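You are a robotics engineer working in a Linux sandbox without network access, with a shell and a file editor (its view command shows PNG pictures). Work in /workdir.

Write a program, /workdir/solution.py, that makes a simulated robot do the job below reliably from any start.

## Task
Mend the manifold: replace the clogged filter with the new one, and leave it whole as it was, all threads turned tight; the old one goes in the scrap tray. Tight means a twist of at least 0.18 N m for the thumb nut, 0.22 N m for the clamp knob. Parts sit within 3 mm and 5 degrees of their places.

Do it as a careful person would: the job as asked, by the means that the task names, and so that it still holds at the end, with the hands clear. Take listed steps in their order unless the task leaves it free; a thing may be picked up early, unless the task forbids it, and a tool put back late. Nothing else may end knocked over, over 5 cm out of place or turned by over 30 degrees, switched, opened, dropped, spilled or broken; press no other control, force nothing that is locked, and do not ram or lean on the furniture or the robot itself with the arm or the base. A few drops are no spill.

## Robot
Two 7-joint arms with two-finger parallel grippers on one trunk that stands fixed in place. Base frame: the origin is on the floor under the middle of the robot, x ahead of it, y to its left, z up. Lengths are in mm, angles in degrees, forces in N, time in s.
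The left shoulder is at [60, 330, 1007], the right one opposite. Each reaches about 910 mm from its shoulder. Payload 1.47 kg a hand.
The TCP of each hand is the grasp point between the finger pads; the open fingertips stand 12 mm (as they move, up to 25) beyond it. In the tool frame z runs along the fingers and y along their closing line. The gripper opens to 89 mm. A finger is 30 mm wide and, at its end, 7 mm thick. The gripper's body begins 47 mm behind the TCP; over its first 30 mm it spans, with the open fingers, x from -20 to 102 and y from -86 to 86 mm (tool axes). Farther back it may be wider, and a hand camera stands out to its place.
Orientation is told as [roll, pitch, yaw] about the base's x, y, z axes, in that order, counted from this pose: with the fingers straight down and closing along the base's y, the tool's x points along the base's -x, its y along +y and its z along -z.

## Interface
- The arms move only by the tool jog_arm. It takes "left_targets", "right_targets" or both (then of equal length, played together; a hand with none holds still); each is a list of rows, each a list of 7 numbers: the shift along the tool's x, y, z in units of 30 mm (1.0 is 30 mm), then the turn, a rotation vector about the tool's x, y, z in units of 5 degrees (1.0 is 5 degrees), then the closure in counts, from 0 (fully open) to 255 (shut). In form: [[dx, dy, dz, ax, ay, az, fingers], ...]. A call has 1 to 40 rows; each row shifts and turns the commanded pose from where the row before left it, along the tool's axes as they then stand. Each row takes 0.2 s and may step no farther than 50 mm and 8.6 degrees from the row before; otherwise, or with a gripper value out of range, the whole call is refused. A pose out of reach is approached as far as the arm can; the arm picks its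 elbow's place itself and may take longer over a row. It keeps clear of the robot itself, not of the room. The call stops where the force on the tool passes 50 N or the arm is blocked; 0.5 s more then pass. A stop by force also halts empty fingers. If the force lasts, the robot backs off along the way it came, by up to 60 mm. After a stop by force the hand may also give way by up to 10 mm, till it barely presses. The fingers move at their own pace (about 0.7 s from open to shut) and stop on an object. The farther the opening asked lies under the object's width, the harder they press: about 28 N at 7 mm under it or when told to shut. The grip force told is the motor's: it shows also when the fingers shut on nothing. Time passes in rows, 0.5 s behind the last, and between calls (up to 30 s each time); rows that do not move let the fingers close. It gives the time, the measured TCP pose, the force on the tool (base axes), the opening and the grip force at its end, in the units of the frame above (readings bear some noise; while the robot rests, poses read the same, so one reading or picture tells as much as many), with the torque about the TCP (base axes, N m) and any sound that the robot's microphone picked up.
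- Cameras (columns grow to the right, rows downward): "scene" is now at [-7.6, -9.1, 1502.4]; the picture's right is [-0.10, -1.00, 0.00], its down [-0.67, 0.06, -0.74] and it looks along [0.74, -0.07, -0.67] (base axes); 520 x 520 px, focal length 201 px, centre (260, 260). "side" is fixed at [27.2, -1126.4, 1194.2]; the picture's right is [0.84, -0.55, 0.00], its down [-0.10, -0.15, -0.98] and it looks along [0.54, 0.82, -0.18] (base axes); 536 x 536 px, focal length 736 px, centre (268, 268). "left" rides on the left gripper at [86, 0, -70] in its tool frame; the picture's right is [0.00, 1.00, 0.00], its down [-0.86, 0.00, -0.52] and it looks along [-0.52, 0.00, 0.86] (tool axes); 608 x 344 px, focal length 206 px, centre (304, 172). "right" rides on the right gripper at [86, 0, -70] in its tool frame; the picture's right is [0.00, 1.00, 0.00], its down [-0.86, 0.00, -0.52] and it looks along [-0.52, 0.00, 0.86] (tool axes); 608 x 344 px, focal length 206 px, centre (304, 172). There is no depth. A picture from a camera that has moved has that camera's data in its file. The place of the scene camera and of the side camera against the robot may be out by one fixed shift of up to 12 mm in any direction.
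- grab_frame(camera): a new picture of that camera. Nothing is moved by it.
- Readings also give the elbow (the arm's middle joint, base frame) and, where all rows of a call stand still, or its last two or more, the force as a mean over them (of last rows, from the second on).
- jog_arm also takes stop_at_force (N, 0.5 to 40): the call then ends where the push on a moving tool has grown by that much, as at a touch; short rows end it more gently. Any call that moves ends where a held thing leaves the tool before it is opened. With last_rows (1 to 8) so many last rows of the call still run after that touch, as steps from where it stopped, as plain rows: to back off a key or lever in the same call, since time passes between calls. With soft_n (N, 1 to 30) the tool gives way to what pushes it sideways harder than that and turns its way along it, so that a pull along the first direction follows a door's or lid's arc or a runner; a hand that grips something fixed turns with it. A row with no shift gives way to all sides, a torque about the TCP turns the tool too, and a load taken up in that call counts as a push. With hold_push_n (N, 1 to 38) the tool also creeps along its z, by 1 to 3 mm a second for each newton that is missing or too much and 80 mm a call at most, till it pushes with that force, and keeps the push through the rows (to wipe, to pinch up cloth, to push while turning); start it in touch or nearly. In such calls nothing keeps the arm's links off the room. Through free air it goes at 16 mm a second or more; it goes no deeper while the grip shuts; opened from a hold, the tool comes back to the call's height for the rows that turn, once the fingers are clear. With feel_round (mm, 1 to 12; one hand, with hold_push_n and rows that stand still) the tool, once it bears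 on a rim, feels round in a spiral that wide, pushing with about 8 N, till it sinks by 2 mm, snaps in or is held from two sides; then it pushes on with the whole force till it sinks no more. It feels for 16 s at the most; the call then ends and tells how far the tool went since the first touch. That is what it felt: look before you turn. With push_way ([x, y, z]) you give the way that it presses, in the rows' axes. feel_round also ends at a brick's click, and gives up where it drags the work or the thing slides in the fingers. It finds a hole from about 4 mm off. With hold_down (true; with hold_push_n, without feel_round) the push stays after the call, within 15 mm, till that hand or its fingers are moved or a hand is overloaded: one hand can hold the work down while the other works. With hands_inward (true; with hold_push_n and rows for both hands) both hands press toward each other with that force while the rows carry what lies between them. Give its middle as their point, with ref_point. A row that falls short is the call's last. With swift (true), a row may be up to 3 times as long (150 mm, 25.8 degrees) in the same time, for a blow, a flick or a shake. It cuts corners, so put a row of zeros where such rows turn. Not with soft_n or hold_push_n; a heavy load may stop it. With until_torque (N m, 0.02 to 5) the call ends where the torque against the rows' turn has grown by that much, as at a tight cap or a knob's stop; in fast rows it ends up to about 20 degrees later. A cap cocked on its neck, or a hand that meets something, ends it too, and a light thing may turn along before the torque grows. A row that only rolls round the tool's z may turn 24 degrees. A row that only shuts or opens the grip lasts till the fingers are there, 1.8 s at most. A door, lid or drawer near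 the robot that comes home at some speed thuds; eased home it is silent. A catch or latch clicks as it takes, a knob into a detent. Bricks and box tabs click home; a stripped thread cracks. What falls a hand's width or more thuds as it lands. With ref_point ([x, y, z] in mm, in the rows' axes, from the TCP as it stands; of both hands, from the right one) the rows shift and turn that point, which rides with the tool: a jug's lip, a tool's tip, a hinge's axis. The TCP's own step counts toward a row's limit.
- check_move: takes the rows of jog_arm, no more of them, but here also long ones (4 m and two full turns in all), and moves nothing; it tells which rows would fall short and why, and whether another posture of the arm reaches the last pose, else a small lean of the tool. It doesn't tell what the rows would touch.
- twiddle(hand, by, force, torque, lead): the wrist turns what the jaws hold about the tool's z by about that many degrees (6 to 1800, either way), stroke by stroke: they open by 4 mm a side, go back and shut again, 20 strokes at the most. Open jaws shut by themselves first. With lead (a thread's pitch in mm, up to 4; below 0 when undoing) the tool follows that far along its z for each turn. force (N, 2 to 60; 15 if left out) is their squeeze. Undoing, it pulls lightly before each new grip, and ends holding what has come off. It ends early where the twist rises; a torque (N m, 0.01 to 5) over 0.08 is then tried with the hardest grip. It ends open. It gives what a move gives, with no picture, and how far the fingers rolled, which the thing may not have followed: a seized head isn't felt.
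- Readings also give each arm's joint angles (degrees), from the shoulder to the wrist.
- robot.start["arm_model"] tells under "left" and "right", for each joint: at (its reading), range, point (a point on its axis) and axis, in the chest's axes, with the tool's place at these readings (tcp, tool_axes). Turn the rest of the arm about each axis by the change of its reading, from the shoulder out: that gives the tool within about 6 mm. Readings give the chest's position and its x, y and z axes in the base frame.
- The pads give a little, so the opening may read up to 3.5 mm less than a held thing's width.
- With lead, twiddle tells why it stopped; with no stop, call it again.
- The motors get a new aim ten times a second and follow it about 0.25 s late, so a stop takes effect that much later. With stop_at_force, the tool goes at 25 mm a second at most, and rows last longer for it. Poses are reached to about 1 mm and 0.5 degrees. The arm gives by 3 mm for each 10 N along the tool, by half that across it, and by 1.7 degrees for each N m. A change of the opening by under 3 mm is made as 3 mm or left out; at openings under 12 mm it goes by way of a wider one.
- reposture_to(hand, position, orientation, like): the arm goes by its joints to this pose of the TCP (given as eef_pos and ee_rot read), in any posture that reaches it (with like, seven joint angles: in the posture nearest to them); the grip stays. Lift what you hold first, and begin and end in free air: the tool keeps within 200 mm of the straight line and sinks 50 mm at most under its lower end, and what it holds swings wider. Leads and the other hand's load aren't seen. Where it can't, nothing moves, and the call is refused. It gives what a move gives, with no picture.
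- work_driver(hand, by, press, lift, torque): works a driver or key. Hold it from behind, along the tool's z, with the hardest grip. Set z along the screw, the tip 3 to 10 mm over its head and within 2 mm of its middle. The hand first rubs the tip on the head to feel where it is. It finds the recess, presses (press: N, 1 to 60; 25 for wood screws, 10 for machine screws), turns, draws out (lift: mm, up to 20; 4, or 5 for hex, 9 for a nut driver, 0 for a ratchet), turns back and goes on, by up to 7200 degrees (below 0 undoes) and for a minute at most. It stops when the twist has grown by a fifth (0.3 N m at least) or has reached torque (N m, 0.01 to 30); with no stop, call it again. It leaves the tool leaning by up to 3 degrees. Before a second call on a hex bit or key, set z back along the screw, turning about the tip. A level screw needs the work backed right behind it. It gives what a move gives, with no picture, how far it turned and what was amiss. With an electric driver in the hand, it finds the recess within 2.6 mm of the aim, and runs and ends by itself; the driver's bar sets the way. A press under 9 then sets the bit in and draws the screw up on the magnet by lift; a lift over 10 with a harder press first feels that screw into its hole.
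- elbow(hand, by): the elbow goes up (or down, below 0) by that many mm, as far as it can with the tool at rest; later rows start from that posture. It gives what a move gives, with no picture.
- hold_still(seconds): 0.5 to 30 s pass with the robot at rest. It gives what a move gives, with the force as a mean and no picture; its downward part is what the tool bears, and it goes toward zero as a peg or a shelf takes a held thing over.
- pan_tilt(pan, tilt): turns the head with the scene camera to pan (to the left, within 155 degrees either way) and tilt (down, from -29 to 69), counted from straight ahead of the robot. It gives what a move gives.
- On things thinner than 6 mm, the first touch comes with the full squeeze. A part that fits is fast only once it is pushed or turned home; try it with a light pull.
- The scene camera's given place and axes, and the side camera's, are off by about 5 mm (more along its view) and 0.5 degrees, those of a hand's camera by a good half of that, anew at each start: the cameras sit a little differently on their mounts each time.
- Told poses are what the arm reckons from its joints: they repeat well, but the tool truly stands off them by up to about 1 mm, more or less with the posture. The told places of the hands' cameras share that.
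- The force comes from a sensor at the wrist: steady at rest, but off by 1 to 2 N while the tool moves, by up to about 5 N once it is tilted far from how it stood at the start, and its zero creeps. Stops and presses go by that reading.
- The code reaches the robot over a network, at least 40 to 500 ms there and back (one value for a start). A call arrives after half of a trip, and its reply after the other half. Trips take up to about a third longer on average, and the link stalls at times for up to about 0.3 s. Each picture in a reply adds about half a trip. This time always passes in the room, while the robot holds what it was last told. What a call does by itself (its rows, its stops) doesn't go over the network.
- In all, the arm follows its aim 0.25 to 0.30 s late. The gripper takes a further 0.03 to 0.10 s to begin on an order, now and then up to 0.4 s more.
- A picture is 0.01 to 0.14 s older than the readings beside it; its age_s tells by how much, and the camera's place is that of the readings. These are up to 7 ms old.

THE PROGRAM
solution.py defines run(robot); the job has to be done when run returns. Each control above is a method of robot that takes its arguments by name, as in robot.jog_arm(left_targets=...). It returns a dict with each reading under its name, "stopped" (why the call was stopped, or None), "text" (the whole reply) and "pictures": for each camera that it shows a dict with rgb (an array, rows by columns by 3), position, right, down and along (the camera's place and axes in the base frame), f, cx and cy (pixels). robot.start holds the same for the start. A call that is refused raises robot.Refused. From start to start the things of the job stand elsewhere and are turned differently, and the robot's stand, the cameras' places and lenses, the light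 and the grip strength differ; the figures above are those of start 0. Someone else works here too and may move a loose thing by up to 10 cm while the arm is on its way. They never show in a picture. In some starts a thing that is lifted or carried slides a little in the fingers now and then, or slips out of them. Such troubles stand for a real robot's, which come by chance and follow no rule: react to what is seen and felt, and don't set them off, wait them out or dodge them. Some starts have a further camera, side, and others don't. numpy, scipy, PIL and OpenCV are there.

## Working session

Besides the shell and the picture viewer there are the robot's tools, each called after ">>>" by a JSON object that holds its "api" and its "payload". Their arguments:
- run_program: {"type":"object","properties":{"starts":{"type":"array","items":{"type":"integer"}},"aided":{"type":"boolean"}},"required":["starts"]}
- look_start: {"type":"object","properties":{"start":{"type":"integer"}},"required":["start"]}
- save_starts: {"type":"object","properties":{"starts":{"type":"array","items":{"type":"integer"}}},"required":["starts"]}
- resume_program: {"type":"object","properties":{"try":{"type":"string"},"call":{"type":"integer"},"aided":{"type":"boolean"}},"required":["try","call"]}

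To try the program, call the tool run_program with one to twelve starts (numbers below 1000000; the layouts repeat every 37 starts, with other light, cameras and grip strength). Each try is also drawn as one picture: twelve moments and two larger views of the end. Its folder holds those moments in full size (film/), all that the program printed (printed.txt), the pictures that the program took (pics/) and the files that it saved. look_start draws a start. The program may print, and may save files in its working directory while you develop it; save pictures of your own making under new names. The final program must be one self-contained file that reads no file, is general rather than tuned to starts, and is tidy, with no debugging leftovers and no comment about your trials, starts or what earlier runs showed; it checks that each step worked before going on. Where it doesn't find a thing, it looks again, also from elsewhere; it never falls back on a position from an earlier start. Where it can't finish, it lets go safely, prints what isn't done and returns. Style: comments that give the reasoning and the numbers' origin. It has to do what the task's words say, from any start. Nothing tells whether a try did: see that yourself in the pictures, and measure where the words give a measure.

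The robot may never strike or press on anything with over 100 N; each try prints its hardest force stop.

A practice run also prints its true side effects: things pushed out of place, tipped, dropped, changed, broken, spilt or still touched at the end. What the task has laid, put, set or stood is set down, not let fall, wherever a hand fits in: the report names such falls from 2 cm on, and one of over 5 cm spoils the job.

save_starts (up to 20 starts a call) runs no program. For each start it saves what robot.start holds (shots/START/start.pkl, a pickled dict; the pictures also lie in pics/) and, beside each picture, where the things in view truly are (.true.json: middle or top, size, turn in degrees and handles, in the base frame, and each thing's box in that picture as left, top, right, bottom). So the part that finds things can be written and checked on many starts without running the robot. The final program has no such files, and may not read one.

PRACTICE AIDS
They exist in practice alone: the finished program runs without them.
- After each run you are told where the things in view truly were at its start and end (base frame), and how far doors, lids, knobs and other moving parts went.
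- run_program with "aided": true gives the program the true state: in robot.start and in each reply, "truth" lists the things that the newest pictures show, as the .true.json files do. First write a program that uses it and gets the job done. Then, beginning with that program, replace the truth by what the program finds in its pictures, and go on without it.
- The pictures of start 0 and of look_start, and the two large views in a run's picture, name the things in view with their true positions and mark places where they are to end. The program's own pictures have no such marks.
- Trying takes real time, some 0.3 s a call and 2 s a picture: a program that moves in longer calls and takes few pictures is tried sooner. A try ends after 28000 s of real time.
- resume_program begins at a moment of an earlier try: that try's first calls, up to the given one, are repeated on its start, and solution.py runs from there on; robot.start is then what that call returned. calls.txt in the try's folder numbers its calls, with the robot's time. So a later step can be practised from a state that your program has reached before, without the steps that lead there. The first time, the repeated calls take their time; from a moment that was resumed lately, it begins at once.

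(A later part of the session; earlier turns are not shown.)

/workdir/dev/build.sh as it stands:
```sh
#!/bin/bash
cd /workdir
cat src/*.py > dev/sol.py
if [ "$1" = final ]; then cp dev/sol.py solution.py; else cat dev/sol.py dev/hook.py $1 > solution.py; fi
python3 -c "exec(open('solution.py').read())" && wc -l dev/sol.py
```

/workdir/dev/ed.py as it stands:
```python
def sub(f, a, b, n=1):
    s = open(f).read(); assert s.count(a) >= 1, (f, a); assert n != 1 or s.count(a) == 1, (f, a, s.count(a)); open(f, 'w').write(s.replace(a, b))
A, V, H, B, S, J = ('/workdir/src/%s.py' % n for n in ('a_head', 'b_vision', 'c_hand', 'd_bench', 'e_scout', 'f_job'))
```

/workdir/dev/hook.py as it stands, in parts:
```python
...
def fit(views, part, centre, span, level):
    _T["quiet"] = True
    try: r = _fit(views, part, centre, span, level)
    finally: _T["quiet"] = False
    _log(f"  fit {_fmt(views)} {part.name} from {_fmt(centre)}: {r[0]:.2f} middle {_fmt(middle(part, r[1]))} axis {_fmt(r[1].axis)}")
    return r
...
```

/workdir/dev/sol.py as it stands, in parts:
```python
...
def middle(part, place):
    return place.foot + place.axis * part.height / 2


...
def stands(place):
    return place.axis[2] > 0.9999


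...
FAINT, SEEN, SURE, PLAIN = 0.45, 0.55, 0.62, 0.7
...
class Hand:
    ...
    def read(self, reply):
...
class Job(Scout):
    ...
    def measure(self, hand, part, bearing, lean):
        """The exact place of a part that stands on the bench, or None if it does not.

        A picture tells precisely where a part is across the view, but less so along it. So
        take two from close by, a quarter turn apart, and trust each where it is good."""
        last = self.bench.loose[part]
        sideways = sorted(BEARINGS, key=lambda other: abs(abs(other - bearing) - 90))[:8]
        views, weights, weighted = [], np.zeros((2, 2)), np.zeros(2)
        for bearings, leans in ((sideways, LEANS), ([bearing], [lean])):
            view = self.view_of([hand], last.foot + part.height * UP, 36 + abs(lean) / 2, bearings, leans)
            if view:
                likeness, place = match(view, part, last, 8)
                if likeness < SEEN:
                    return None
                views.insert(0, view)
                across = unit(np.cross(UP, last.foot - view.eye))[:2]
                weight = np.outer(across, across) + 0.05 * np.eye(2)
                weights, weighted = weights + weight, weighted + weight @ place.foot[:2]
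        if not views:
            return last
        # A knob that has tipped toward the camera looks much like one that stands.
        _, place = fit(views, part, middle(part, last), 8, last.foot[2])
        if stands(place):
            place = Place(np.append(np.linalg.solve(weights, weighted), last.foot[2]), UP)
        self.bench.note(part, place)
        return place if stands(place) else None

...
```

```bash
cd /workdir; cat src/c_hand.py
```

```text
# ---------------------------------------------------------------------------------------
# Moving

# A pose of the tool. Its fingers always close along a level line: from straight down it is
# leant (camera side up, if positive) and then turned about the vertical.
Pose = namedtuple("Pose", "p yaw lean")
# A part in the fingers: its foot in the tool's axes, and the lean at which it is upright.
Held = namedtuple("Held", "part foot lean")
DOWN = np.diag([-1.0, 1.0, -1.0])

# The wrist's bearing is counted from the direction shoulder to tool. At 180 the camera is on
# the far side and the last joint in its middle; 45 to 315 keeps that joint off its stops.
BEARINGS = sorted(range(45, 316, 15), key=lambda bearing: abs(bearing - 180))
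LEANS = (0, 10, 20, 30, 40)         # leaning draws the wrist back, and so adds to the reach
# Beyond these leans the gripper's body or the wrist comes down onto the bench.
LEAST_LEAN, MOST_LEAN = -30, 62
REACH = 645                         # shoulder to wrist; the arm's model is straight at 649
ELBOW_UP = [35, -7, -26, 102, -3, 85, -81]      # joint angles with the elbow over the shoulder


def attitude(yaw, lean):
    """The tool's axes, as columns."""
    return Rotation.from_euler("yz", [lean, yaw], degrees=True).as_matrix() @ DOWN


def upright_at(axis):
    """The lean at which this direction, given in the tool's axes, points up."""
    return round(float(np.degrees(np.arctan2(axis[0], -axis[2]))), 1)


def between(a, b, share):
    return Pose(*(u + (v - u) * share for u, v in zip(a, b)))


def sweep(a, b):
    """How far the hand's outline moves between two poses; it lies about 115 mm out."""
    return np.linalg.norm(b.p - a.p) + 2 * np.hypot(b.yaw - a.yaw, b.lean - a.lean)


def raised(pose, by):
    return pose._replace(p=pose.p + by * UP)


def fingertip(opening):
    """How far the fingertips stand beyond the TCP: 12 mm when open and 25 at the most,
    as they swing on 55 mm links."""
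    return np.sqrt(55 ** 2 - (opening / 2 - 8.9) ** 2) - 30


def way_to_put(part, upright):
    """The best way of resting that a held part can be brought to, as (its tilt, the lean)."""
    options = [(180, np.clip(upright, LEAST_LEAN, MOST_LEAN))]
    # Any part settles from 8 degrees off, and a flat one falls flat from 50 (it balances at 67);
    # it is let go at a small lean, lest the fingers' corners keep it high off the bench.
    flat = part.height < part.radius
    for tilt, sign, turn in product(part.rests, (1, -1), (0, 360, -360)):
        exact = upright + sign * tilt + turn
        falls_flat = flat and tilt != 90
        lean = np.clip(exact, -20 if flat else LEAST_LEAN, 35 if falls_flat else MOST_LEAN)
        if abs(lean - exact) <= (50 if falls_flat else 8):
            options.append((tilt, lean))
    return min(options, key=lambda option: (option[0], abs(option[1])))


# Points on the outline of the gripper's body, the camera and the flange, in the tool's axes.
BODY = np.array([(x, y, -47) for x in np.linspace(-20, 102, 6) for y in np.linspace(-45, 45, 5)]
                + [(x, y, z) for x in (-50, 105) for y in (-45, -22, 0, 22, 45) for z in (-95, -140)])
RIM = np.array([heading(angle) for angle in range(0, 360, 45)])


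class Hand:
    """One arm with its gripper and camera."""

    def __init__(self, robot, name):
        self.robot, self.name = robot, name
        self.side = 1 if name == "left" else -1
        self.shoulder = np.add(robot.start["chest position"], [60, 330 * self.side, 0])
        # It waits before its own shoulder, out of the other's way.
        self.home = Pose(self.shoulder + [390, 70 * self.side, 45], self.side * 180.0, 0.0)
        self.held, self.closure = None, 0.0
        self.cramped = False            # whether the arm has got into a posture of short reach
        self.read(robot.start)
        self.take_stock(near=self.yaw_for(self.p, 180 + robot.start[name + "_joint angles"][6]))
        picture = robot.start["pictures"][name]
        self.camera_at = self.R.T @ (picture["position"] - self.p)
        self.camera_axes = self.R.T @ np.column_stack([picture[k] for k in ("right", "down", "along")])
        self.camera_error = np.zeros(6)

    def read(self, reply):
        self.p = np.array(reply[self.name + "_eef_pos"], float)
        self.R = Rotation.from_euler("xyz", reply[self.name + "_ee_rot"], degrees=True).as_matrix() @ DOWN
        self.opening = reply[self.name + "_opening"]
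        self.force = np.array(reply[self.name + "_ft_force"], float)
        self.twist = reply[self.name + "_moment"][2]
        # A steep lean can wind the arm up: joint 1 or 3 goes far round, or the wrist turns over.
        j1, _, j3, _, j5, j6, _ = reply[self.name + "_joint angles"]
        self.cramped |= abs(j1) > 120 or abs(j3) > 90 or (j6 < 0 and abs(j5) > 90)

    def take_stock(self, near=None):
        """Count on from the measured pose, as the robot does after a stop. Of the yaws that
        are whole turns apart, take the one in the wrist's range, or the one nearest to near."""
        self.aim_p, self.aim_R = self.p, self.R
        near = self.yaw_for(self.p, 180) if near is None else near
        yaw = near + (np.degrees(np.arctan2(-self.R[0, 1], self.R[1, 1])) - near + 180) % 360 - 180
        self.pose = Pose(self.p, yaw, np.degrees(np.arctan2(self.R[2, 0], -self.R[2, 2])))

    def look(self):
        return View(self.robot.grab_frame(camera=self.name)["pictures"][self.name], self)

    # Poses

    def yaw_for(self, point, bearing):
        way = point - self.shoulder
        return np.degrees(np.arctan2(way[1], way[0])) + self.side * bearing

    def wrist(self, pose):
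        """By the arm's model the wrist's middle lies 247 mm behind the TCP and 76 mm off the
        tool's axis; at full reach that is toward the shoulder."""
        z = attitude(pose.yaw, pose.lean)[:, 2]
        behind = pose.p - 247 * z
        return behind + 76 * unit(np.cross(z, np.cross(self.shoulder - behind, z)))

    def stretch(self, pose):
        return np.linalg.norm(self.wrist(pose) - self.shoulder)

    def reaches(self, pose):
        bearing = self.side * (pose.yaw - self.yaw_for(pose.p, 0))
        return 30 < bearing < 330 and self.stretch(pose) < REACH

    def above(self, pose, by):
        """The pose raised by so much, or as far as the arm reaches."""
        while by > 0 and self.stretch(raised(pose, by)) > REACH - 1:
            by -= 3
        return raised(pose, max(by, 0))

    def aimed(self, point, distance, bearing, lean, aside=0):
        """The pose whose z axis points at this point from this distance."""
        yaw = self.yaw_for(point, bearing)
        return Pose(point - attitude(yaw, lean) @ [0, self.side * aside, distance], yaw, lean)

    def grasping(self, part, place, bearing, lean):
        """The pose for taking a part, with the middle of the bite between the fingertips."""
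        upside_down = is_tall(part) and place.axis[2] < -0.3
        point = place.foot + place.axis * (part.bite / 2 if upside_down else part.height - part.bite / 2)
        depth = part.bite / 2 if stands(place) else max(part.bite / 2, 6)
        # The fingers stay 0.5 mm above what the part rests on. Where a leaning finger's lower
        # corner would not, they take it up to 9 mm nearer to that corner, and then less deeply.
        room = point[2] - lowest(part, place) - 0.5
        sin, cos = abs(np.sin(np.radians(lean))), np.cos(np.radians(lean))
        shift = np.clip(15 - (room - depth * cos) / sin, 0, 9) if lean else 0
        depth = min(depth, (room - (15 - shift) * sin) / cos)
        yaw = self.yaw_for(point, bearing)
        in_tool = [-np.sign(lean) * shift, 0, fingertip(2 * part.radius) - depth]
        return Pose(point - attitude(yaw, lean) @ in_tool, yaw, lean)

    def can_lift(self, part, foot, lean, by):
        """Whether the arm reaches a part that stands here, and lifts it by so much."""
        grasp = self.grasping(part, Place(foot, UP), 180, lean)
        return max(self.stretch(grasp), self.stretch(raised(grasp, by))) < REACH - 3

    def carrying(self, foot, yaw):
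        """The pose in which the held part stands upright with its foot at this point."""
        return Pose(foot - attitude(yaw, self.held.lean) @ self.held.foot, yaw, self.held.lean)

    def touching_down(self, spot, yaw, lean):
        """The pose in which the held part, or else a finger, comes down on this spot."""
        pose = Pose(np.zeros(3), yaw, lean)
        centre = middle(self.held.part, self.held_place(pose))
        return pose._replace(p=spot - [*centre[:2], self.tips(pose, self.opening)[:, 2].min()])

    def held_place(self, pose=None):
        """Where the held part is in this pose, or by the last reading."""
        p, R = (pose.p, attitude(pose.yaw, pose.lean)) if pose else (self.p, self.R)
        return Place(p + R @ self.held.foot, R @ attitude(0, self.held.lean)[2])

    def load(self, spare=0):
        """What the fingers hold (one part or none), as points on its rims in the tool's axes."""
        if not self.held:
            return []
        part, foot, lean = self.held
        rims = [(radius + spare) * RIM + height * UP for radius, height, _, _ in part.rims]
        return [foot + np.vstack(rims) @ attitude(0, lean)]

    def tips(self, pose, opening):
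        """Points, about 25 mm apart, on the outline of the fingers and of what they hold."""
        tip = fingertip(opening)
        fingers = [(x, side * (opening / 2 + y), z) for x in (-15, 0, 15) for side in (1, -1)
                   for y, z in ((0, tip), (8, tip), (16, 0), (28, -22), (42, -47))]
        return pose.p + np.vstack([fingers, *self.load()]) @ attitude(pose.yaw, pose.lean).T

    def body(self, pose):
        """Points on the outline of the rest of the hand, and under the wrist (55 mm thick)."""
        return np.vstack([pose.p + BODY @ attitude(pose.yaw, pose.lean).T,
                          self.wrist(pose) + 40 * RIM - 55 * UP])

    # Motions

    def play(self, steps, **options):
        """Run (shift, turn) steps in the tool's axes; True if nothing stopped them."""
        rows = [[float(v) for v in (*(shift / 30), *(turn / 5), self.closure)] for shift, turn in steps]
        rows.append([0.0] * 6 + [self.closure])       # a still row lets the arm settle
        for first in range(0, len(rows), 40):
            reply = self.robot.jog_arm(**{self.name + "_targets": rows[first:first + 40]}, **options)
            self.read(reply)
            if reply["stopped"]:
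                self.take_stock()
                break
        # The fingers are told to shut well under the part's width, so without it they close in.
        if self.held and (self.opening < 2 * self.held.part.radius - 5
                          or "left the tool" in (reply["stopped"] or "")):
            dropped, self.held = Dropped(self, self.held.part, self.held_place()), None
            raise dropped
        return not reply["stopped"]

    def take_posture(self):
        """Whatever the arm's posture is, bring its elbow up and its camera half way round."""
        pose = Pose(self.shoulder + [440, -50 * self.side, 95], self.side * 90.0, 0.0)
        with suppress(self.robot.Refused):      # then the straight way has to do
            self.read(self.robot.reposture_to(hand=self.name, position=pose.p.tolist(),
                                              orientation=[0, 0, pose.yaw], like=ELBOW_UP))
            self.take_stock()
        self.cramped = False
        self.go(pose)

    def go(self, pose, pace=35.0, touch=None, bound=False):
        """Move straight to the pose, by pace mm a row. With touch, stop at that force and
        return False. bound says that the hand holds something that is fixed."""
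        start = self.pose._replace(p=self.aim_p)
        askew = Rotation.from_matrix(self.aim_R @ attitude(start.yaw, start.lean).T).as_rotvec()
        turn = np.hypot(pose.yaw - start.yaw, pose.lean - start.lean) + np.degrees(np.linalg.norm(askew))
        count = int(max(1, np.ceil(np.linalg.norm(pose.p - start.p) / pace), np.ceil(turn / 8)))
        steps = []
        for share in np.arange(1, count + 1) / count:
            p, yaw, lean = between(start, pose, share)
            R = Rotation.from_rotvec(askew * (1 - share)).as_matrix() @ attitude(yaw, lean)
            steps.append((self.aim_R.T @ (p - self.aim_p),
                          Rotation.from_matrix(self.aim_R.T @ R).as_rotvec(degrees=True)))
            self.aim_p, self.aim_R = p, R
        self.pose = pose
        if not self.play(steps, **({"stop_at_force": touch} if touch else {})):
            if touch:
                return False
            raise Mishap(f"the {self.name} arm was stopped on its way")
        if not bound:
            if np.linalg.norm(self.p - pose.p) > 5:
                self.take_stock()
                self.cramped = True
                raise Mishap(f"the {self.name} arm fell short of a pose")
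            # Rows are relative, so the reckoned aim drifts off the robot's own. Taking over
            # half of each miss removes the drift without chasing the 0.3 mm of scatter.
            miss = Rotation.from_matrix(self.R @ self.aim_R.T).as_rotvec()
            self.aim_p = (self.aim_p + self.p) / 2
            self.aim_R = Rotation.from_rotvec(miss / 2).as_matrix() @ self.aim_R
        return True

    def roll(self, by, rise=0.0, pace=23.9, **options):
        """Turn the upright tool about its axis (anticlockwise from above, if positive) by pace
        degrees a row, rising as it goes; True if nothing stopped it."""
        count = int(np.ceil(abs(by) / pace))
        self.aim_p = self.aim_p - rise * self.aim_R[:, 2]
        self.aim_R = self.aim_R @ Rotation.from_euler("z", -by, degrees=True).as_matrix()
        self.pose = Pose(self.pose.p + rise * UP, self.pose.yaw + by, self.pose.lean)
        return self.play([(-rise / count * UP, -by / count * UP)] * count, **options)

    def open_to(self, opening):
        """Opening and counts are in line: 89.8 mm at 0, and 0.3545 mm less for each count."""
        self.held = None
        self.closure = float(np.clip((89.8 - opening) / 0.3545, 0, 255))
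        self.play([])

    def grip(self, part, place):
        """Close on a part; True if the fingers stopped at its width."""
        # The squeeze is full from 12 mm under the width on. 12.5 mm still clears the 10 mm post.
        self.open_to(max(2 * part.radius - 13, 12.5))
        if abs(self.opening - 2 * part.radius) > 3:
            return False
        self.hold(part, place)
        return True

    def hold(self, part, place):
        """Note a part as held; closing has centred it between the fingers and laid it along them."""
        lean = upright_at(place.axis @ attitude(self.pose.yaw, self.pose.lean))
        centre = (middle(part, place) - self.p) @ self.R * [1, 0, 1]
        self.held = Held(part, centre - attitude(0, lean)[2] * part.height / 2, lean)

    def let_go(self, part, rise):
        self.open_to(2 * part.radius + 14)
        with suppress(Mishap):          # the next route starts from wherever this ends
            self.go(self.above(self.pose, rise), pace=10)
```

```bash
cd /workdir; cat src/d_bench.py src/e_scout.py
```

```text
# ---------------------------------------------------------------------------------------
# Keeping clear

class Bench:
    """What is known of the things on the bench, and the free ways between them."""

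    def __init__(self, post, tray, leaflet, edge):
        self.post = post                            # where the post's axis meets the bench
        self.tray = tray                            # middle of the tray's floor
        self.leaflet, self.edge = leaflet, edge     # lines, each as (middle, normal)
        self.stack = {part: part.seat for part in (*COVERS, OLD_FILTER)}    # heights on the post
        self.loose = {}                             # places of the parts that lie elsewhere

    @property
    def level(self):
        return self.post[2]

    def on_post(self, height):
        return Place(self.post + height * UP, UP)

    def place_of(self, part):
        return self.on_post(self.stack[part]) if part in self.stack else self.loose[part]

    def is_stood(self, part):
        """Whether the part stands on the bare bench, where pictures measure it exactly."""
        place = self.loose.get(part)
        return place is not None and stands(place) and abs(place.foot[2] - self.level) < 0.5

    def in_tray(self, part):
        place = self.place_of(part)
        return (apart(middle(part, place), self.tray) < TRAY_SIZE[1] / 2
                and lowest(part, place) < self.level + TRAY_RIM / 2)

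    def forget(self, part):
        self.stack.pop(part, None)
        self.loose.pop(part, None)

    def note(self, part, place):
        self.forget(part)
        if apart(place.foot, self.post) < 3 and stands(place):
            # Pictures give heights to 3 mm; within that, a place where it can rest is meant.
            height = place.foot[2] - self.level
            rest = min(part.seat, landing(part), key=lambda rest: abs(rest - height))
            self.stack[part] = rest if abs(rest - height) < 3 else height
        else:
            self.loose[part] = place

    def presume(self, part, place):
        """Till it is seen again, a part is taken to be right under where it was held, and to
        stand unless it was tilted by over 60 degrees."""
        spot = middle(part, place)
        floor = self.tray[2] if apart(spot, self.tray) < TRAY_SIZE[1] / 2 else self.level
        place = centred(part, spot, UP if place.axis[2] > 0.5 else place.axis)
        self.note(part, self.on_post(landing(part)) if apart(spot, self.post) < 12
                  else laid_on(floor, part, place))

    def likelier_end(self, part, place):
        """Pictures tell neither a ring's ends apart, nor those of a part on the post. There its
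        top is up. A ring's top is else taken to point as it did last; failing that, the way it
        has toppled; and failing that, up."""
        last, centre = self.place_of(part), middle(part, place)
        toppled = unit((centre - middle(part, last)) * [1, 1, 0] + 0.01 * UP)
        top = (UP if apart(centre, self.post) < part.radius
               else last.axis + 0.5 * toppled + 0.2 * UP if is_ring(part) else place.axis)
        return turned_over(part, place) if place.axis @ top < 0 else place

    def spots(self, view, part, near, span, height, allowed):
        """The allowed spots of the part's colour over the bench, within span of a point."""
        xs, ys = (np.arange(-span, span, 2.0) + c for c in near[:2])
        return spots_of(view, part, xs, ys, self.level + height, lambda spot: (
            self.leaflet_gap(spot) > 0 and self.edge_gap(spot) > -20 and allowed(spot)))

    def is_vacant(self, spot, but):
        return all(apart(spot, middle(part, place)) > part.radius + 5
                   for part, place in self.loose.items() if part is not but)

    def could_lie(self, part, place):
        """Whether a loose part can be here: not in another's place, nor sunk into the bench or
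        the manifold's block (63 mm square), nor up in the air, by more than pictures err."""
        centre, low = middle(part, place), lowest(part, place) - self.level
        if part is WASHER and not stands(place) and apart(centre, self.tray) < TRAY_REACH + 5:
            return False                # a bit of the tray's red wall looks like that
        under = np.append(centre[:2], self.level + low)
        return (self.is_vacant(centre, but=part) and self.leaflet_gap(centre) > 0
                and low > BLOCK_TOP * (apart(centre, self.post) < 48) - 7
                and (low < 7 or self.gap(under[None], but=part) < part.radius))

    def is_in_sight(self, spot, eye, but, over=0):
        """Whether the line to this spot clears all other things that are over this height."""
        line = np.linspace(spot, eye, 40)
        return self.gap(line[line[:, 2] > self.level + over], but) > 0

    def edge_gap(self, points):
        return (points - self.edge[0]) @ self.edge[1]

    def leaflet_gap(self, points):
        """The leaflet is 420 mm wide and 265 mm high, and leans back by 1 in 2."""
        at, normal = self.leaflet
        height, along = points[..., 2] - self.level, np.array([-normal[1], normal[0], 0])
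        return np.maximum.reduce([0.9 * (0.5 * height - (points - at) @ normal),
                                  abs((points - at) @ along) - 215, height - 270])

    def gap(self, points, but=None):
        """Distance of these points from the nearest thing on the bench."""
        # Upright cylinders as (middle of the top, radius): the manifold's plate, its block with
        # the ports, the post (thickened, lest it slip between the points), the tray, the parts.
        things = [(self.post + top * UP, radius) for top, radius in ((10, 82), (BLOCK_TOP, 60), (ROD_TOP, 14))]
        things.append((self.tray + (TRAY_RIM - TRAY_FLOOR) * UP, TRAY_REACH))
        for part in (*self.stack, *self.loose):
            if part is not but:
                foot, axis = self.place_of(part)
                upper = foot + part.radius * np.hypot(*axis[:2]) * UP
                things += [(upper + share * part.height * axis, part.radius) for share in (0, 0.5, 1)]
        tops, radii = (np.array(column) for column in zip(*things))
        gaps = np.maximum(apart(points[:, None], tops) - radii, points[:, 2:] - tops[:, 2])
        return min(gaps.min(), self.leaflet_gap(points).min())

    def clearance(self, hand, pose):
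        """Distance of the hand in this pose, and of what it holds, from everything."""
        points = np.vstack([hand.tips(pose, hand.opening), hand.body(pose)])
        return min(self.gap(points), points[:, 2].min() - self.level)

    def working_room(self, hand, pose, opening, part):
        """The same for a hand whose fingers are meant to be at the bench and at this part."""
        body = hand.body(pose)
        return min(self.gap(hand.tips(pose, opening), but=part), self.gap(body),
                   body[:, 2].min() - self.level)

    def watch(self, hand, pose, opening, part):
        """Gives a test of whether this pose still has its room, after later pictures may have
        shown something moved. A thing's place is seen to 3 mm, and 5 mm of room will do."""
        least = min(self.working_room(hand, pose, opening, part) - 3, 5)
        return lambda: self.working_room(hand, pose, opening, part) > least

    def clear_above(self, hand, pose, room):
        """The pose, raised till it has this much room or the arm's reach ends."""
        while self.clearance(hand, pose) < room and hand.reaches(raised(pose, 5)):
            pose = raised(pose, 5)
        return pose

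    def route(self, hand, goal):
        """Poses that lead up, across and down to the goal, no higher than need be; or None."""
        start = hand.pose
        limit = max(REACH + 2, hand.stretch(start) + 1)

        def climb(pose, level, spare):
            """Straight up as far as the arm reaches, then on up while drawing in."""
            straight = hand.above(pose, level - pose.p[2])
            top = raised(straight, max(level - straight.p[2], 0))
            for _ in range(60):
                if hand.stretch(top) > REACH - spare:
                    top = top._replace(p=top.p + 3 * unit((hand.shoulder - top.p) * [1, 1, 0]))
            return [straight, top]

        def is_free(way, slack):
            path = (between(a, b, share) for a, b in zip(way, way[1:])
                    for share in np.linspace(0, 1, int(sweep(a, b) / 10) + 2))
            # At speed the arm strays by some 10 mm from its line; near the ends it does not.
            return all(hand.stretch(pose) < limit and self.clearance(hand, pose) + slack
                       > min(20, 5 + 0.2 * min(sweep(pose, way[0]), sweep(pose, way[-1])))
                       for pose in path)

        least = min(start.p[2], goal.p[2])
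        if not hand.held and apart(start.p, goal.p) > 80:
            # An empty hand goes over the tallest part, wherever that may have been moved.
            least = max(least, self.level + BOWL.height + 40)
        levels = np.arange(least, max(least, self.level + 350) + 1, 5)
        # A leaning hand that turns on its way may need up to 80 mm of reach to spare for that.
        for spare, slack, level in product((0, 40, 80), (0, 8, 15), levels):
            way = climb(start, level, spare) + climb(goal, level, spare)[::-1]
            if is_free(way, slack):
                return way + [goal]
        return None

    def free_spots(self, part, cost):
        """Spots for this part, ordered by the given cost and by their want of room."""
        xs, ys = np.arange(-200, 200, 10.0), np.arange(-500, 500, 10.0)
        spots = self.post + np.stack(np.meshgrid(xs, ys, [0]), -1).reshape(-1, 3)
        spots = spots[self.edge_gap(spots) > 50]        # half the bowl's length
        # The hand's body sweeps 112 mm round a part and its fingers 55 mm; the body clears
        # whatever is lower than 60 mm. A part that rolls should stay on the bench.
        gaps = [apart(spots, self.post) - 150, apart(spots, self.tray) - 150,
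                self.leaflet_gap(spots) - 110, self.edge_gap(spots) - 95]
        for other, place in self.loose.items():
            tallest = max(part.height, other.height)
            room = 145 if tallest > 60 else 100 if tallest > 30 else 80
            gaps.append(apart(spots, middle(other, place)) - room)
        return spots[np.argsort(cost(spots) - 30 * np.minimum(np.min(gaps, 0), 0))]


# ---------------------------------------------------------------------------------------
# Finding

class Scout:
    """Moves the hands about the bench and finds things with their cameras."""

    def __init__(self, robot):
        self.hands = [Hand(robot, "left"), Hand(robot, "right")]
        self.main = None                # the hand that works at the post
        self.bench = None

    def nearest(self, point):
        return sorted(self.hands, key=lambda hand: apart(hand.shoulder, point))

    def follow_route(self, hand, goal):
        if hand.cramped and not hand.held:
            # Back away as far as the arm still goes, and unwind it high above the bench.
            for pose in self.bench.route(hand, hand.pose._replace(p=hand.home.p)) or []:
                hand.go(pose, bound=True)
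            hand.take_posture()
        route = self.bench.route(hand, goal)
        if route is None:
            raise Mishap(f"there is no free way for the {hand.name} hand")
        for pose in route:
            if sweep(hand.pose, pose) > 0.01:
                # Near the bench a part goes slowly, so that it stays upright if it slips.
                slow = hand.held and max(hand.pose.p[2], pose.p[2]) < self.bench.level + 170
                hand.go(pose, pace=18 if slow else 35)

    def send_home(self, hand):
        if sweep(hand.pose, hand.home) > 10:
            self.follow_route(hand, hand.home)

    def travel(self, hand, goal):
        """Only one hand is over the bench at a time."""
        for other in self.hands:
            if other is not hand:
                self.send_home(other)
        self.follow_route(hand, goal)

    def look(self, hand):
        """Take a picture, and note from it where the loose parts stand now."""
        view = hand.look()
        view.shows = [part for part in list(self.bench.loose)
                      if self.bench.is_stood(part) and self.find(view, part)]
        return view

    def view_of(self, hands, point, distance, bearings=BEARINGS, leans=LEANS, aside=0, part=None):
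        """A picture with this point ahead of the fingers, from farther off where there is no
        room; None if none of these hands gets there. If a part is to be seen there, then
        from where no tall thing hides it, if that can be."""
        bench = self.bench
        for wanted, more, hand, lean, bearing in product((part, None), (0, 50, 110), hands, leans, bearings):
            pose = hand.aimed(point, distance + more, bearing, lean, aside)
            eye = pose.p + attitude(pose.yaw, lean) @ hand.camera_at
            if (hand.reaches(pose) and bench.clearance(hand, pose) >= 8
                    and (wanted is None or bench.is_in_sight(point, eye, but=part, over=BLOCK_TOP))):
                try:
                    self.travel(hand, pose)
                except Mishap as mishap:
                    print(f"Note: {mishap}.")
                    return None
                return self.look(hand)
        return None

    def survey(self):
        """Look down from high up with both hands and find the manifold and what lies about."""
        for hand in self.hands:
            hand.open_to(6)             # shut fingers hide least of the picture
            hand.take_posture()
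        views, level = [], None
        xs, ys = np.arange(350, 1000, 3.0), np.arange(-650, 650, 3.0)
        for ahead, inward in ((630, 70), (550, 150), (590, -30)):
            for hand in self.hands:
                # At a lean of 31 degrees the camera looks straight down.
                hand.go(Pose(hand.shoulder + [ahead, -inward * hand.side, 65], hand.side * 180.0, 31.0))
                views.append(hand.look())
            level = level or bench_height(views)
            found = {part: likeliest(match(view, part, Place(np.append(spot[:2], foot), UP), 20)
                                     for view in views
                                     for spot in spots_of(view, part, xs, ys, foot + part.height))
                     for part, foot in ((KNOB, level + KNOB.seat), (NEW_FILTER, level))}
            tray = find_tray(views, xs, ys, level)
            missing = [part.name for part in found if found[part][0] < SEEN]
            missing += ["scrap tray"] * (tray is None)
            if not missing:
                break
        else:
            raise Trouble("could not find the " + " or the ".join(missing))
        post = found[KNOB][1].foot - KNOB.seat * UP
        self.bench = Bench(post, tray, find_leaflet(views, post, ys), find_edge(views, post, ys))
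        self.bench.note(NEW_FILTER, found[NEW_FILTER][1])
        self.main = self.nearest(post)[0]
        for hand in self.nearest(post):
            self.calibrate(hand)

    def calibrate(self, hand):
        """Find the camera's true mount by looking at the knob from several sides.

        The told mount is off by several mm, and the parts go onto the post with 0.4 mm of
        play. For the main hand this also gives the post's place as that arm reckons it."""
        bench, is_main = self.bench, hand is self.main
        hand.open_to(62)
        # (distance, bearing, leans, aside): the views off to the sides show the camera's
        # error along its axis; those round the upright tool show the rest.
        plan = [(110, 180, (25, 35, 45), 0), (60, 180, (15, 35, 45), -45), (60, 180, (15, 35, 45), 45)]
        plan += [(32, bearing, (0,), 0) for bearing in (300, 180, 60) if is_main]
        guess, doubt = bench.on_post(STACK_TOP).foot, np.full(3, 10.0 if is_main else 1.0)
        sights = []

        def misfit(x):
            misses = []
            for view, pixel in sights:
                view.mount(x[3:])
                misses += list((view.project(x[:3]) - pixel) / 0.25)
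            # The mount is told to about 2 mm (5 along the view) and 0.3 degrees.
            return [*misses, *((x[:3] - guess) / doubt), *(x[3:] / [2, 2, 5, 0.3, 0.3, 0.3])]

        def solve():
            """Adopt the best fit, unless something misses by over six times its scatter."""
            x = least_squares(misfit, np.append(guess, hand.camera_error)).x
            if np.abs(misfit(x)).max() > 6:
                return False
            hand.camera_error = x[3:]
            if is_main:
                bench.post = x[:3] - STACK_TOP * UP
            return True

        for distance, bearing, leans, aside in plan:
            for turn in (0, -15, 15):
                top, seat = bench.on_post(STACK_TOP).foot, bench.on_post(KNOB.seat)
                view = self.view_of([hand], top, distance, [bearing + turn], leans, aside)
                likeness, place = match(view, KNOB_FROM_ABOVE, seat, 25) if view else (0, None)
                if likeness > SURE:
                    sights.append((view, view.project(place.foot + KNOB.height * UP)))
                    if solve():
                        break
                    sights.pop()
        if not is_main:
            return
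        if len(sights) < len(plan) - 1:
            raise Trouble("could not measure where the post stands")

        # Pictures give the height to a millimetre or two; the washer needs better, so feel it.
        hand.open_to(14)
        above = hand.aimed(bench.on_post(STACK_TOP).foot, fingertip(14) + 7, 60, 0)
        hand.go(above)
        if hand.go(raised(above, -14), pace=0.7, touch=3):
            raise Trouble("the clamp knob is not where it was seen")
        guess[2], doubt[2] = hand.p[2] - fingertip(hand.opening), 0.1
        hand.go(above)
        if not solve():
            raise Trouble("the pictures of the manifold disagree with each other")
        bench.loose[NEW_FILTER].foot[2] = bench.level
        bench.tray[2] = bench.level + TRAY_FLOOR

    def find(self, view, part):
        """Whether a loose part shows upright, at its last place or moved; notes where."""
        bench, last = self.bench, self.bench.loose[part]
        there, place = match(view, part, last, 8)
        likeness = there
        if there < SEEN:
            # Someone may have moved it by 100 mm. Or else it is merely hidden, so nothing is
            # taken for it that could be a bit of another thing, such as a red port cap.
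            spots = bench.spots(view, part, last.foot, 130, part.patches[0][1],
                                lambda spot: bench.is_in_sight(spot, view.eye, but=part))
            results = (match(view, part, Place(np.append(spot[:2], bench.level), UP), 12 + part.radius)
                       for spot in spots)
            likeness, place = likeliest(r for r in results if bench.is_vacant(r[1].foot, but=part))
        if likeness > SURE:
            bench.note(part, place)
        return there > SEEN or likeness > SURE

    def sight(self, part):
        """Whether a loose part still stands at or near its last place."""
        centre = middle(part, self.bench.loose[part])
        view = self.view_of(self.nearest(centre), centre, 150, leans=LEANS[1:], part=part)
        return view is not None and part in view.shows

    def seen_on_post(self, view, part):
        span = (ROD_TOP - part.seat) / 2 + 3
        return match_along(view, part, self.bench.on_post((ROD_TOP + part.seat) / 2), span)

    def suspects(self, part):
        """Points at which a lost part may be: its last place, and then whatever looks like
        it in pictures from farther and farther round."""
        bench = self.bench
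        last = middle(part, bench.place_of(part))
        yield last
        below = np.append(last[:2], bench.level)
        outlooks = [(below, BEARINGS)]
        outlooks += [(below + reach * heading(angle), BEARINGS[turn:])
                     for reach, turn in ((110, 0), (260, 5)) for angle in (0, 90, 180, 270)]
        for point, bearings in outlooks:
            view = self.view_of(self.nearest(point), point, 200, bearings, LEANS[1:])
            if view:
                spots = bench.spots(view, part, point, 350, (part.radius + part.height / 2) / 2,
                                    lambda spot: bench.is_vacant(spot, but=part))
                results = [fit([view], part, spot, 10 + part.height / 3, bench.level) for spot in spots]
                results.append(self.seen_on_post(view, part))
                for likeness, place in ranked(results):
                    if likeness > 0.4:
                        yield middle(part, place)

    def examine(self, part, centre):
        """Look at this point from two sides; gives (likeness, place) of the part there."""
        views = []
        for side in (-1, 1):
            bearings = sorted(BEARINGS, key=lambda bearing: abs(bearing - 180 - 45 * side))[:5]
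            views.append(self.view_of(self.nearest(centre), centre, 45 + part.height / 2,
                                      bearings, aside=35 * side, part=part))
        if None in views:
            return 0, None
        likeness, place = fit(views, part, centre, 15 + part.height / 4, self.bench.level)
        likeness *= self.bench.could_lie(part, place)
        # On the post a part has but one way to move, which makes that match the surer one.
        (first, upper), (second, lower) = (self.seen_on_post(view, part) for view in views)
        threaded = np.sqrt(first * second)
        if abs(upper.foot[2] - lower.foot[2]) < 4 and threaded > max(likeness - 0.1, FAINT):
            return max(threaded, likeness), Place((upper.foot + lower.foot) / 2, UP)
        return likeness, place

    def locate(self, part, trusting=True):
        """Find a part that is not where it should be, whichever way it lies, and note that.
        If trusting, a faint likeness will do where there is no better."""
        for hand in self.hands:
            hand.open_to(70)
        tried, best = [], (FAINT if trusting else SURE, None)
        for centre in self.suspects(part):
            if all(np.linalg.norm(centre - other) > 12 for other in tried):
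                likeness, place = self.examine(part, centre)
                if place:
                    tried.append(centre)
                    best = likeliest([best, (likeness, place)])
                if best[0] > PLAIN:
                    break
        if best[1] is None:
            raise Trouble(f"could not find the {part.name}")
        self.bench.note(part, self.bench.likelier_end(part, best[1]))
```

```bash
cd /workdir; python3 - <<'E'
exec(open('/workdir/dev/ed.py').read())
sub(J,'''        views, weights, weighted = [], np.zeros((2, 2)), np.zeros(2)
''','''        views, weights, weighted, least = [], np.zeros((2, 2)), np.zeros(2), 1
''')
sub(J,'''                if likeness < SEEN:
                    return None
                views.insert(0, view)
''','''                if (least := min(least, likeness)) < SEEN:
                    return None
                views.insert(0, view)
''')
sub(J,'''        _, place = fit(views, part, middle(part, last), 8, last.foot[2])
        if stands(place):
''','''        likeness, place = fit(views, part, middle(part, last), 8, last.foot[2])
        if stands(place) or likeness < least - 0.08:
''')
E
dev/build.sh; cat dev/hook.py | head -80
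```

```text
1658 dev/sol.py


# ======== development tracing ========
import pickle as _pk, traceback as _tb, time as _time
_T = {"t": 0.0, "truth": None, "stack": [], "n": 0, "known": {}}
_LOG, _VIEWS = [], []
def _fmt(x):
    if isinstance(x, Part): return x.name
    if isinstance(x, Hand): return x.name
    if isinstance(x, View): return f"view{x.index}"
    if isinstance(x, (float, np.floating)): return f"{x:.2f}"
    if isinstance(x, np.ndarray): return "[" + " ".join(f"{v:.2f}" for v in x.ravel()[:6]) + "]"
    if isinstance(x, (tuple, list)): return "(" + ",".join(_fmt(v) for v in x[:6]) + ")"
    if callable(x): return "fn"
    return str(x)
def _log(s): _LOG.append(f"{_T['t']:7.1f} #{_T['n']:<4d}" + " " * len(_T["stack"]) + s)
class _Robot:
    def __init__(s, r): s.r = r; s.start = r.start; s.Refused = r.Refused
    def __getattr__(s, k):
        def call(**a):
            rep = getattr(s.r, k)(**a); _T["n"] += 1
            _T["t"] = rep.get("time_s", _T["t"])
            for _h in ("left", "right"): _T[_h] = rep.get(_h + "_finger_force"); _T[_h + "j"] = rep.get(_h + "_joint angles")
            if k == "grab_frame":
                _T["pic"] = rep["pictures"][a["camera"]]; _T["truth"] = rep.get("truth")
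                for t in rep.get("truth") or []:
                    c = np.array(t.get("centre", t.get("top"))); o = _T["known"].get(t["name"])
                    if o is None or np.abs(o[0] - c).max() > 0.5 or o[1] != t.get("tilt"): _log(f"  TRUTH {t['name']} {c.tolist()} tilt {t.get('tilt')}")
                    _T["known"][t["name"]] = c, t.get("tilt")
            if rep.get("stopped") and "as much as was asked" not in rep["stopped"] and "amount asked" not in rep["stopped"]: _log(f"  STOP {rep.get('stopped')}")
            for ln in rep.get("text", "").split("\n"):
                if any(w in ln.lower() for w in ("sound", "heard", "thud", "crack", "click", "microph")): _log("  SOUND " + ln[:200])
            return rep
        return call
def _wrap(owner, name, after=None):
    f = getattr(owner, name)
    def g(*a, **k):
        head = name + "(" + ",".join([_fmt(x) for x in a if not isinstance(x, Job)] + [f"{q}={_fmt(v)}" for q, v in k.items()]) + ")"
        if owner is not Hand: _log("> " + head)
        _T["stack"].append(name + ":" + "/".join(x.name for x in a if isinstance(x, Part)))
        try: r = f(*a, **k)
        except Exception as e:
            _T["stack"].pop(); _log(f"! {head} {type(e).__name__} {e}"); raise
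        _T["stack"].pop()
        extra = after(*a) if after else ""
        if owner is Hand or r is not None or extra: _log(("< " + name if owner is not Hand else head) + f" = {_fmt(r)} {extra}")
        return r
    setattr(owner, name, g)
def _state(h, *a): return f"err {_fmt(h.p - h.pose.p)} z {h.p[2]:.1f} yaw {h.pose.yaw:.0f} F {_fmt(h.force)} M {h.twist:.3f} w {h.opening} g {_T.get(h.name)} J {[int(x) for x in _T.get(h.name + 'j') or []]}"
for _n in ("go", "roll", "grip"): _wrap(Hand, _n, _state)
for _n in [n for n in vars(Job) if not n.startswith("_") and n not in ("suits_post", "suits_tray", "rise_over_post", "pose_to_put", "steps", "seen_in_hand")]: _wrap(Job, _n)
for _n in ("sight", "examine"): _wrap(Scout, _n)
_wrap(Scout, "locate", lambda j, p, *a: f"{'stack' if p in j.bench.stack else 'loose'} middle {_fmt(middle(p, j.bench.place_of(p)))} axis {_fmt(j.bench.place_of(p).axis)}")
_wrap(Scout, "calibrate", lambda j, h: f"post {_fmt(j.bench.post)} cam {_fmt(h.camera_error)}")
_wrap(Scout, "survey", lambda j: f"post {_fmt(j.bench.post)} tray {_fmt(j.bench.tray)} leaflet {_fmt(j.bench.leaflet)} edge {_fmt(j.bench.edge)}")
_fit = fit
def fit(views, part, centre, span, level):
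    _T["quiet"] = True
    try: r = _fit(views, part, centre, span, level)
    finally: _T["quiet"] = False
    _log(f"  fit {_fmt(views)} {part.name} from {_fmt(centre)}: {r[0]:.2f} middle {_fmt(middle(part, r[1]))} axis {_fmt(r[1].axis)}")
    return r
_init = View.__init__
def _vinit(s, picture, hand):
    _init(s, picture, hand); s.index = len(_VIEWS)
    _VIEWS.append(dict(pic=picture, p=hand.p, R=hand.R, hand=hand.name, opening=hand.opening, at=hand.camera_at, axes=hand.camera_axes, err=hand.camera_error.copy(),
                       truth=_T["truth"], stack=list(_T["stack"]), held=hand.held and (hand.held.part.name, hand.held.foot, hand.held.lean), t=_T["t"], call=_T["n"], matches=[],
                       post=None if _T["job"].bench is None else _T["job"].bench.post.copy()))
    _log(f"view{s.index} {hand.name}")
View.__init__ = _vinit
_match = match
def match(view, part, place, span, directions=LEVEL):
    r = _match(view, part, place, span, directions)
    if _T.get("quiet"): return r
    _VIEWS[view.index]["matches"].append((part.name, tuple(place), span, directions, r[0], tuple(r[1])))
    if (r[0] > 0.45 and (span != 8 or _T["stack"][-1].split(":")[0] not in ("check_grip", "park") or np.linalg.norm(r[1].foot - place.foot) > 6)) or len(directions) == 1 or _T["stack"][-1].startswith("measure"): _log(f"  match view{view.index} {part.name} {r[0]:.2f} at {_fmt(r[1].foot)} axis {_fmt(r[1].axis)} moved {_fmt(r[1].foot - place.foot)}")
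    return r
_jinit = Job.__init__
def _ji(s, robot): _T["job"] = s; _jinit(s, robot)
Job.__init__ = _ji
```

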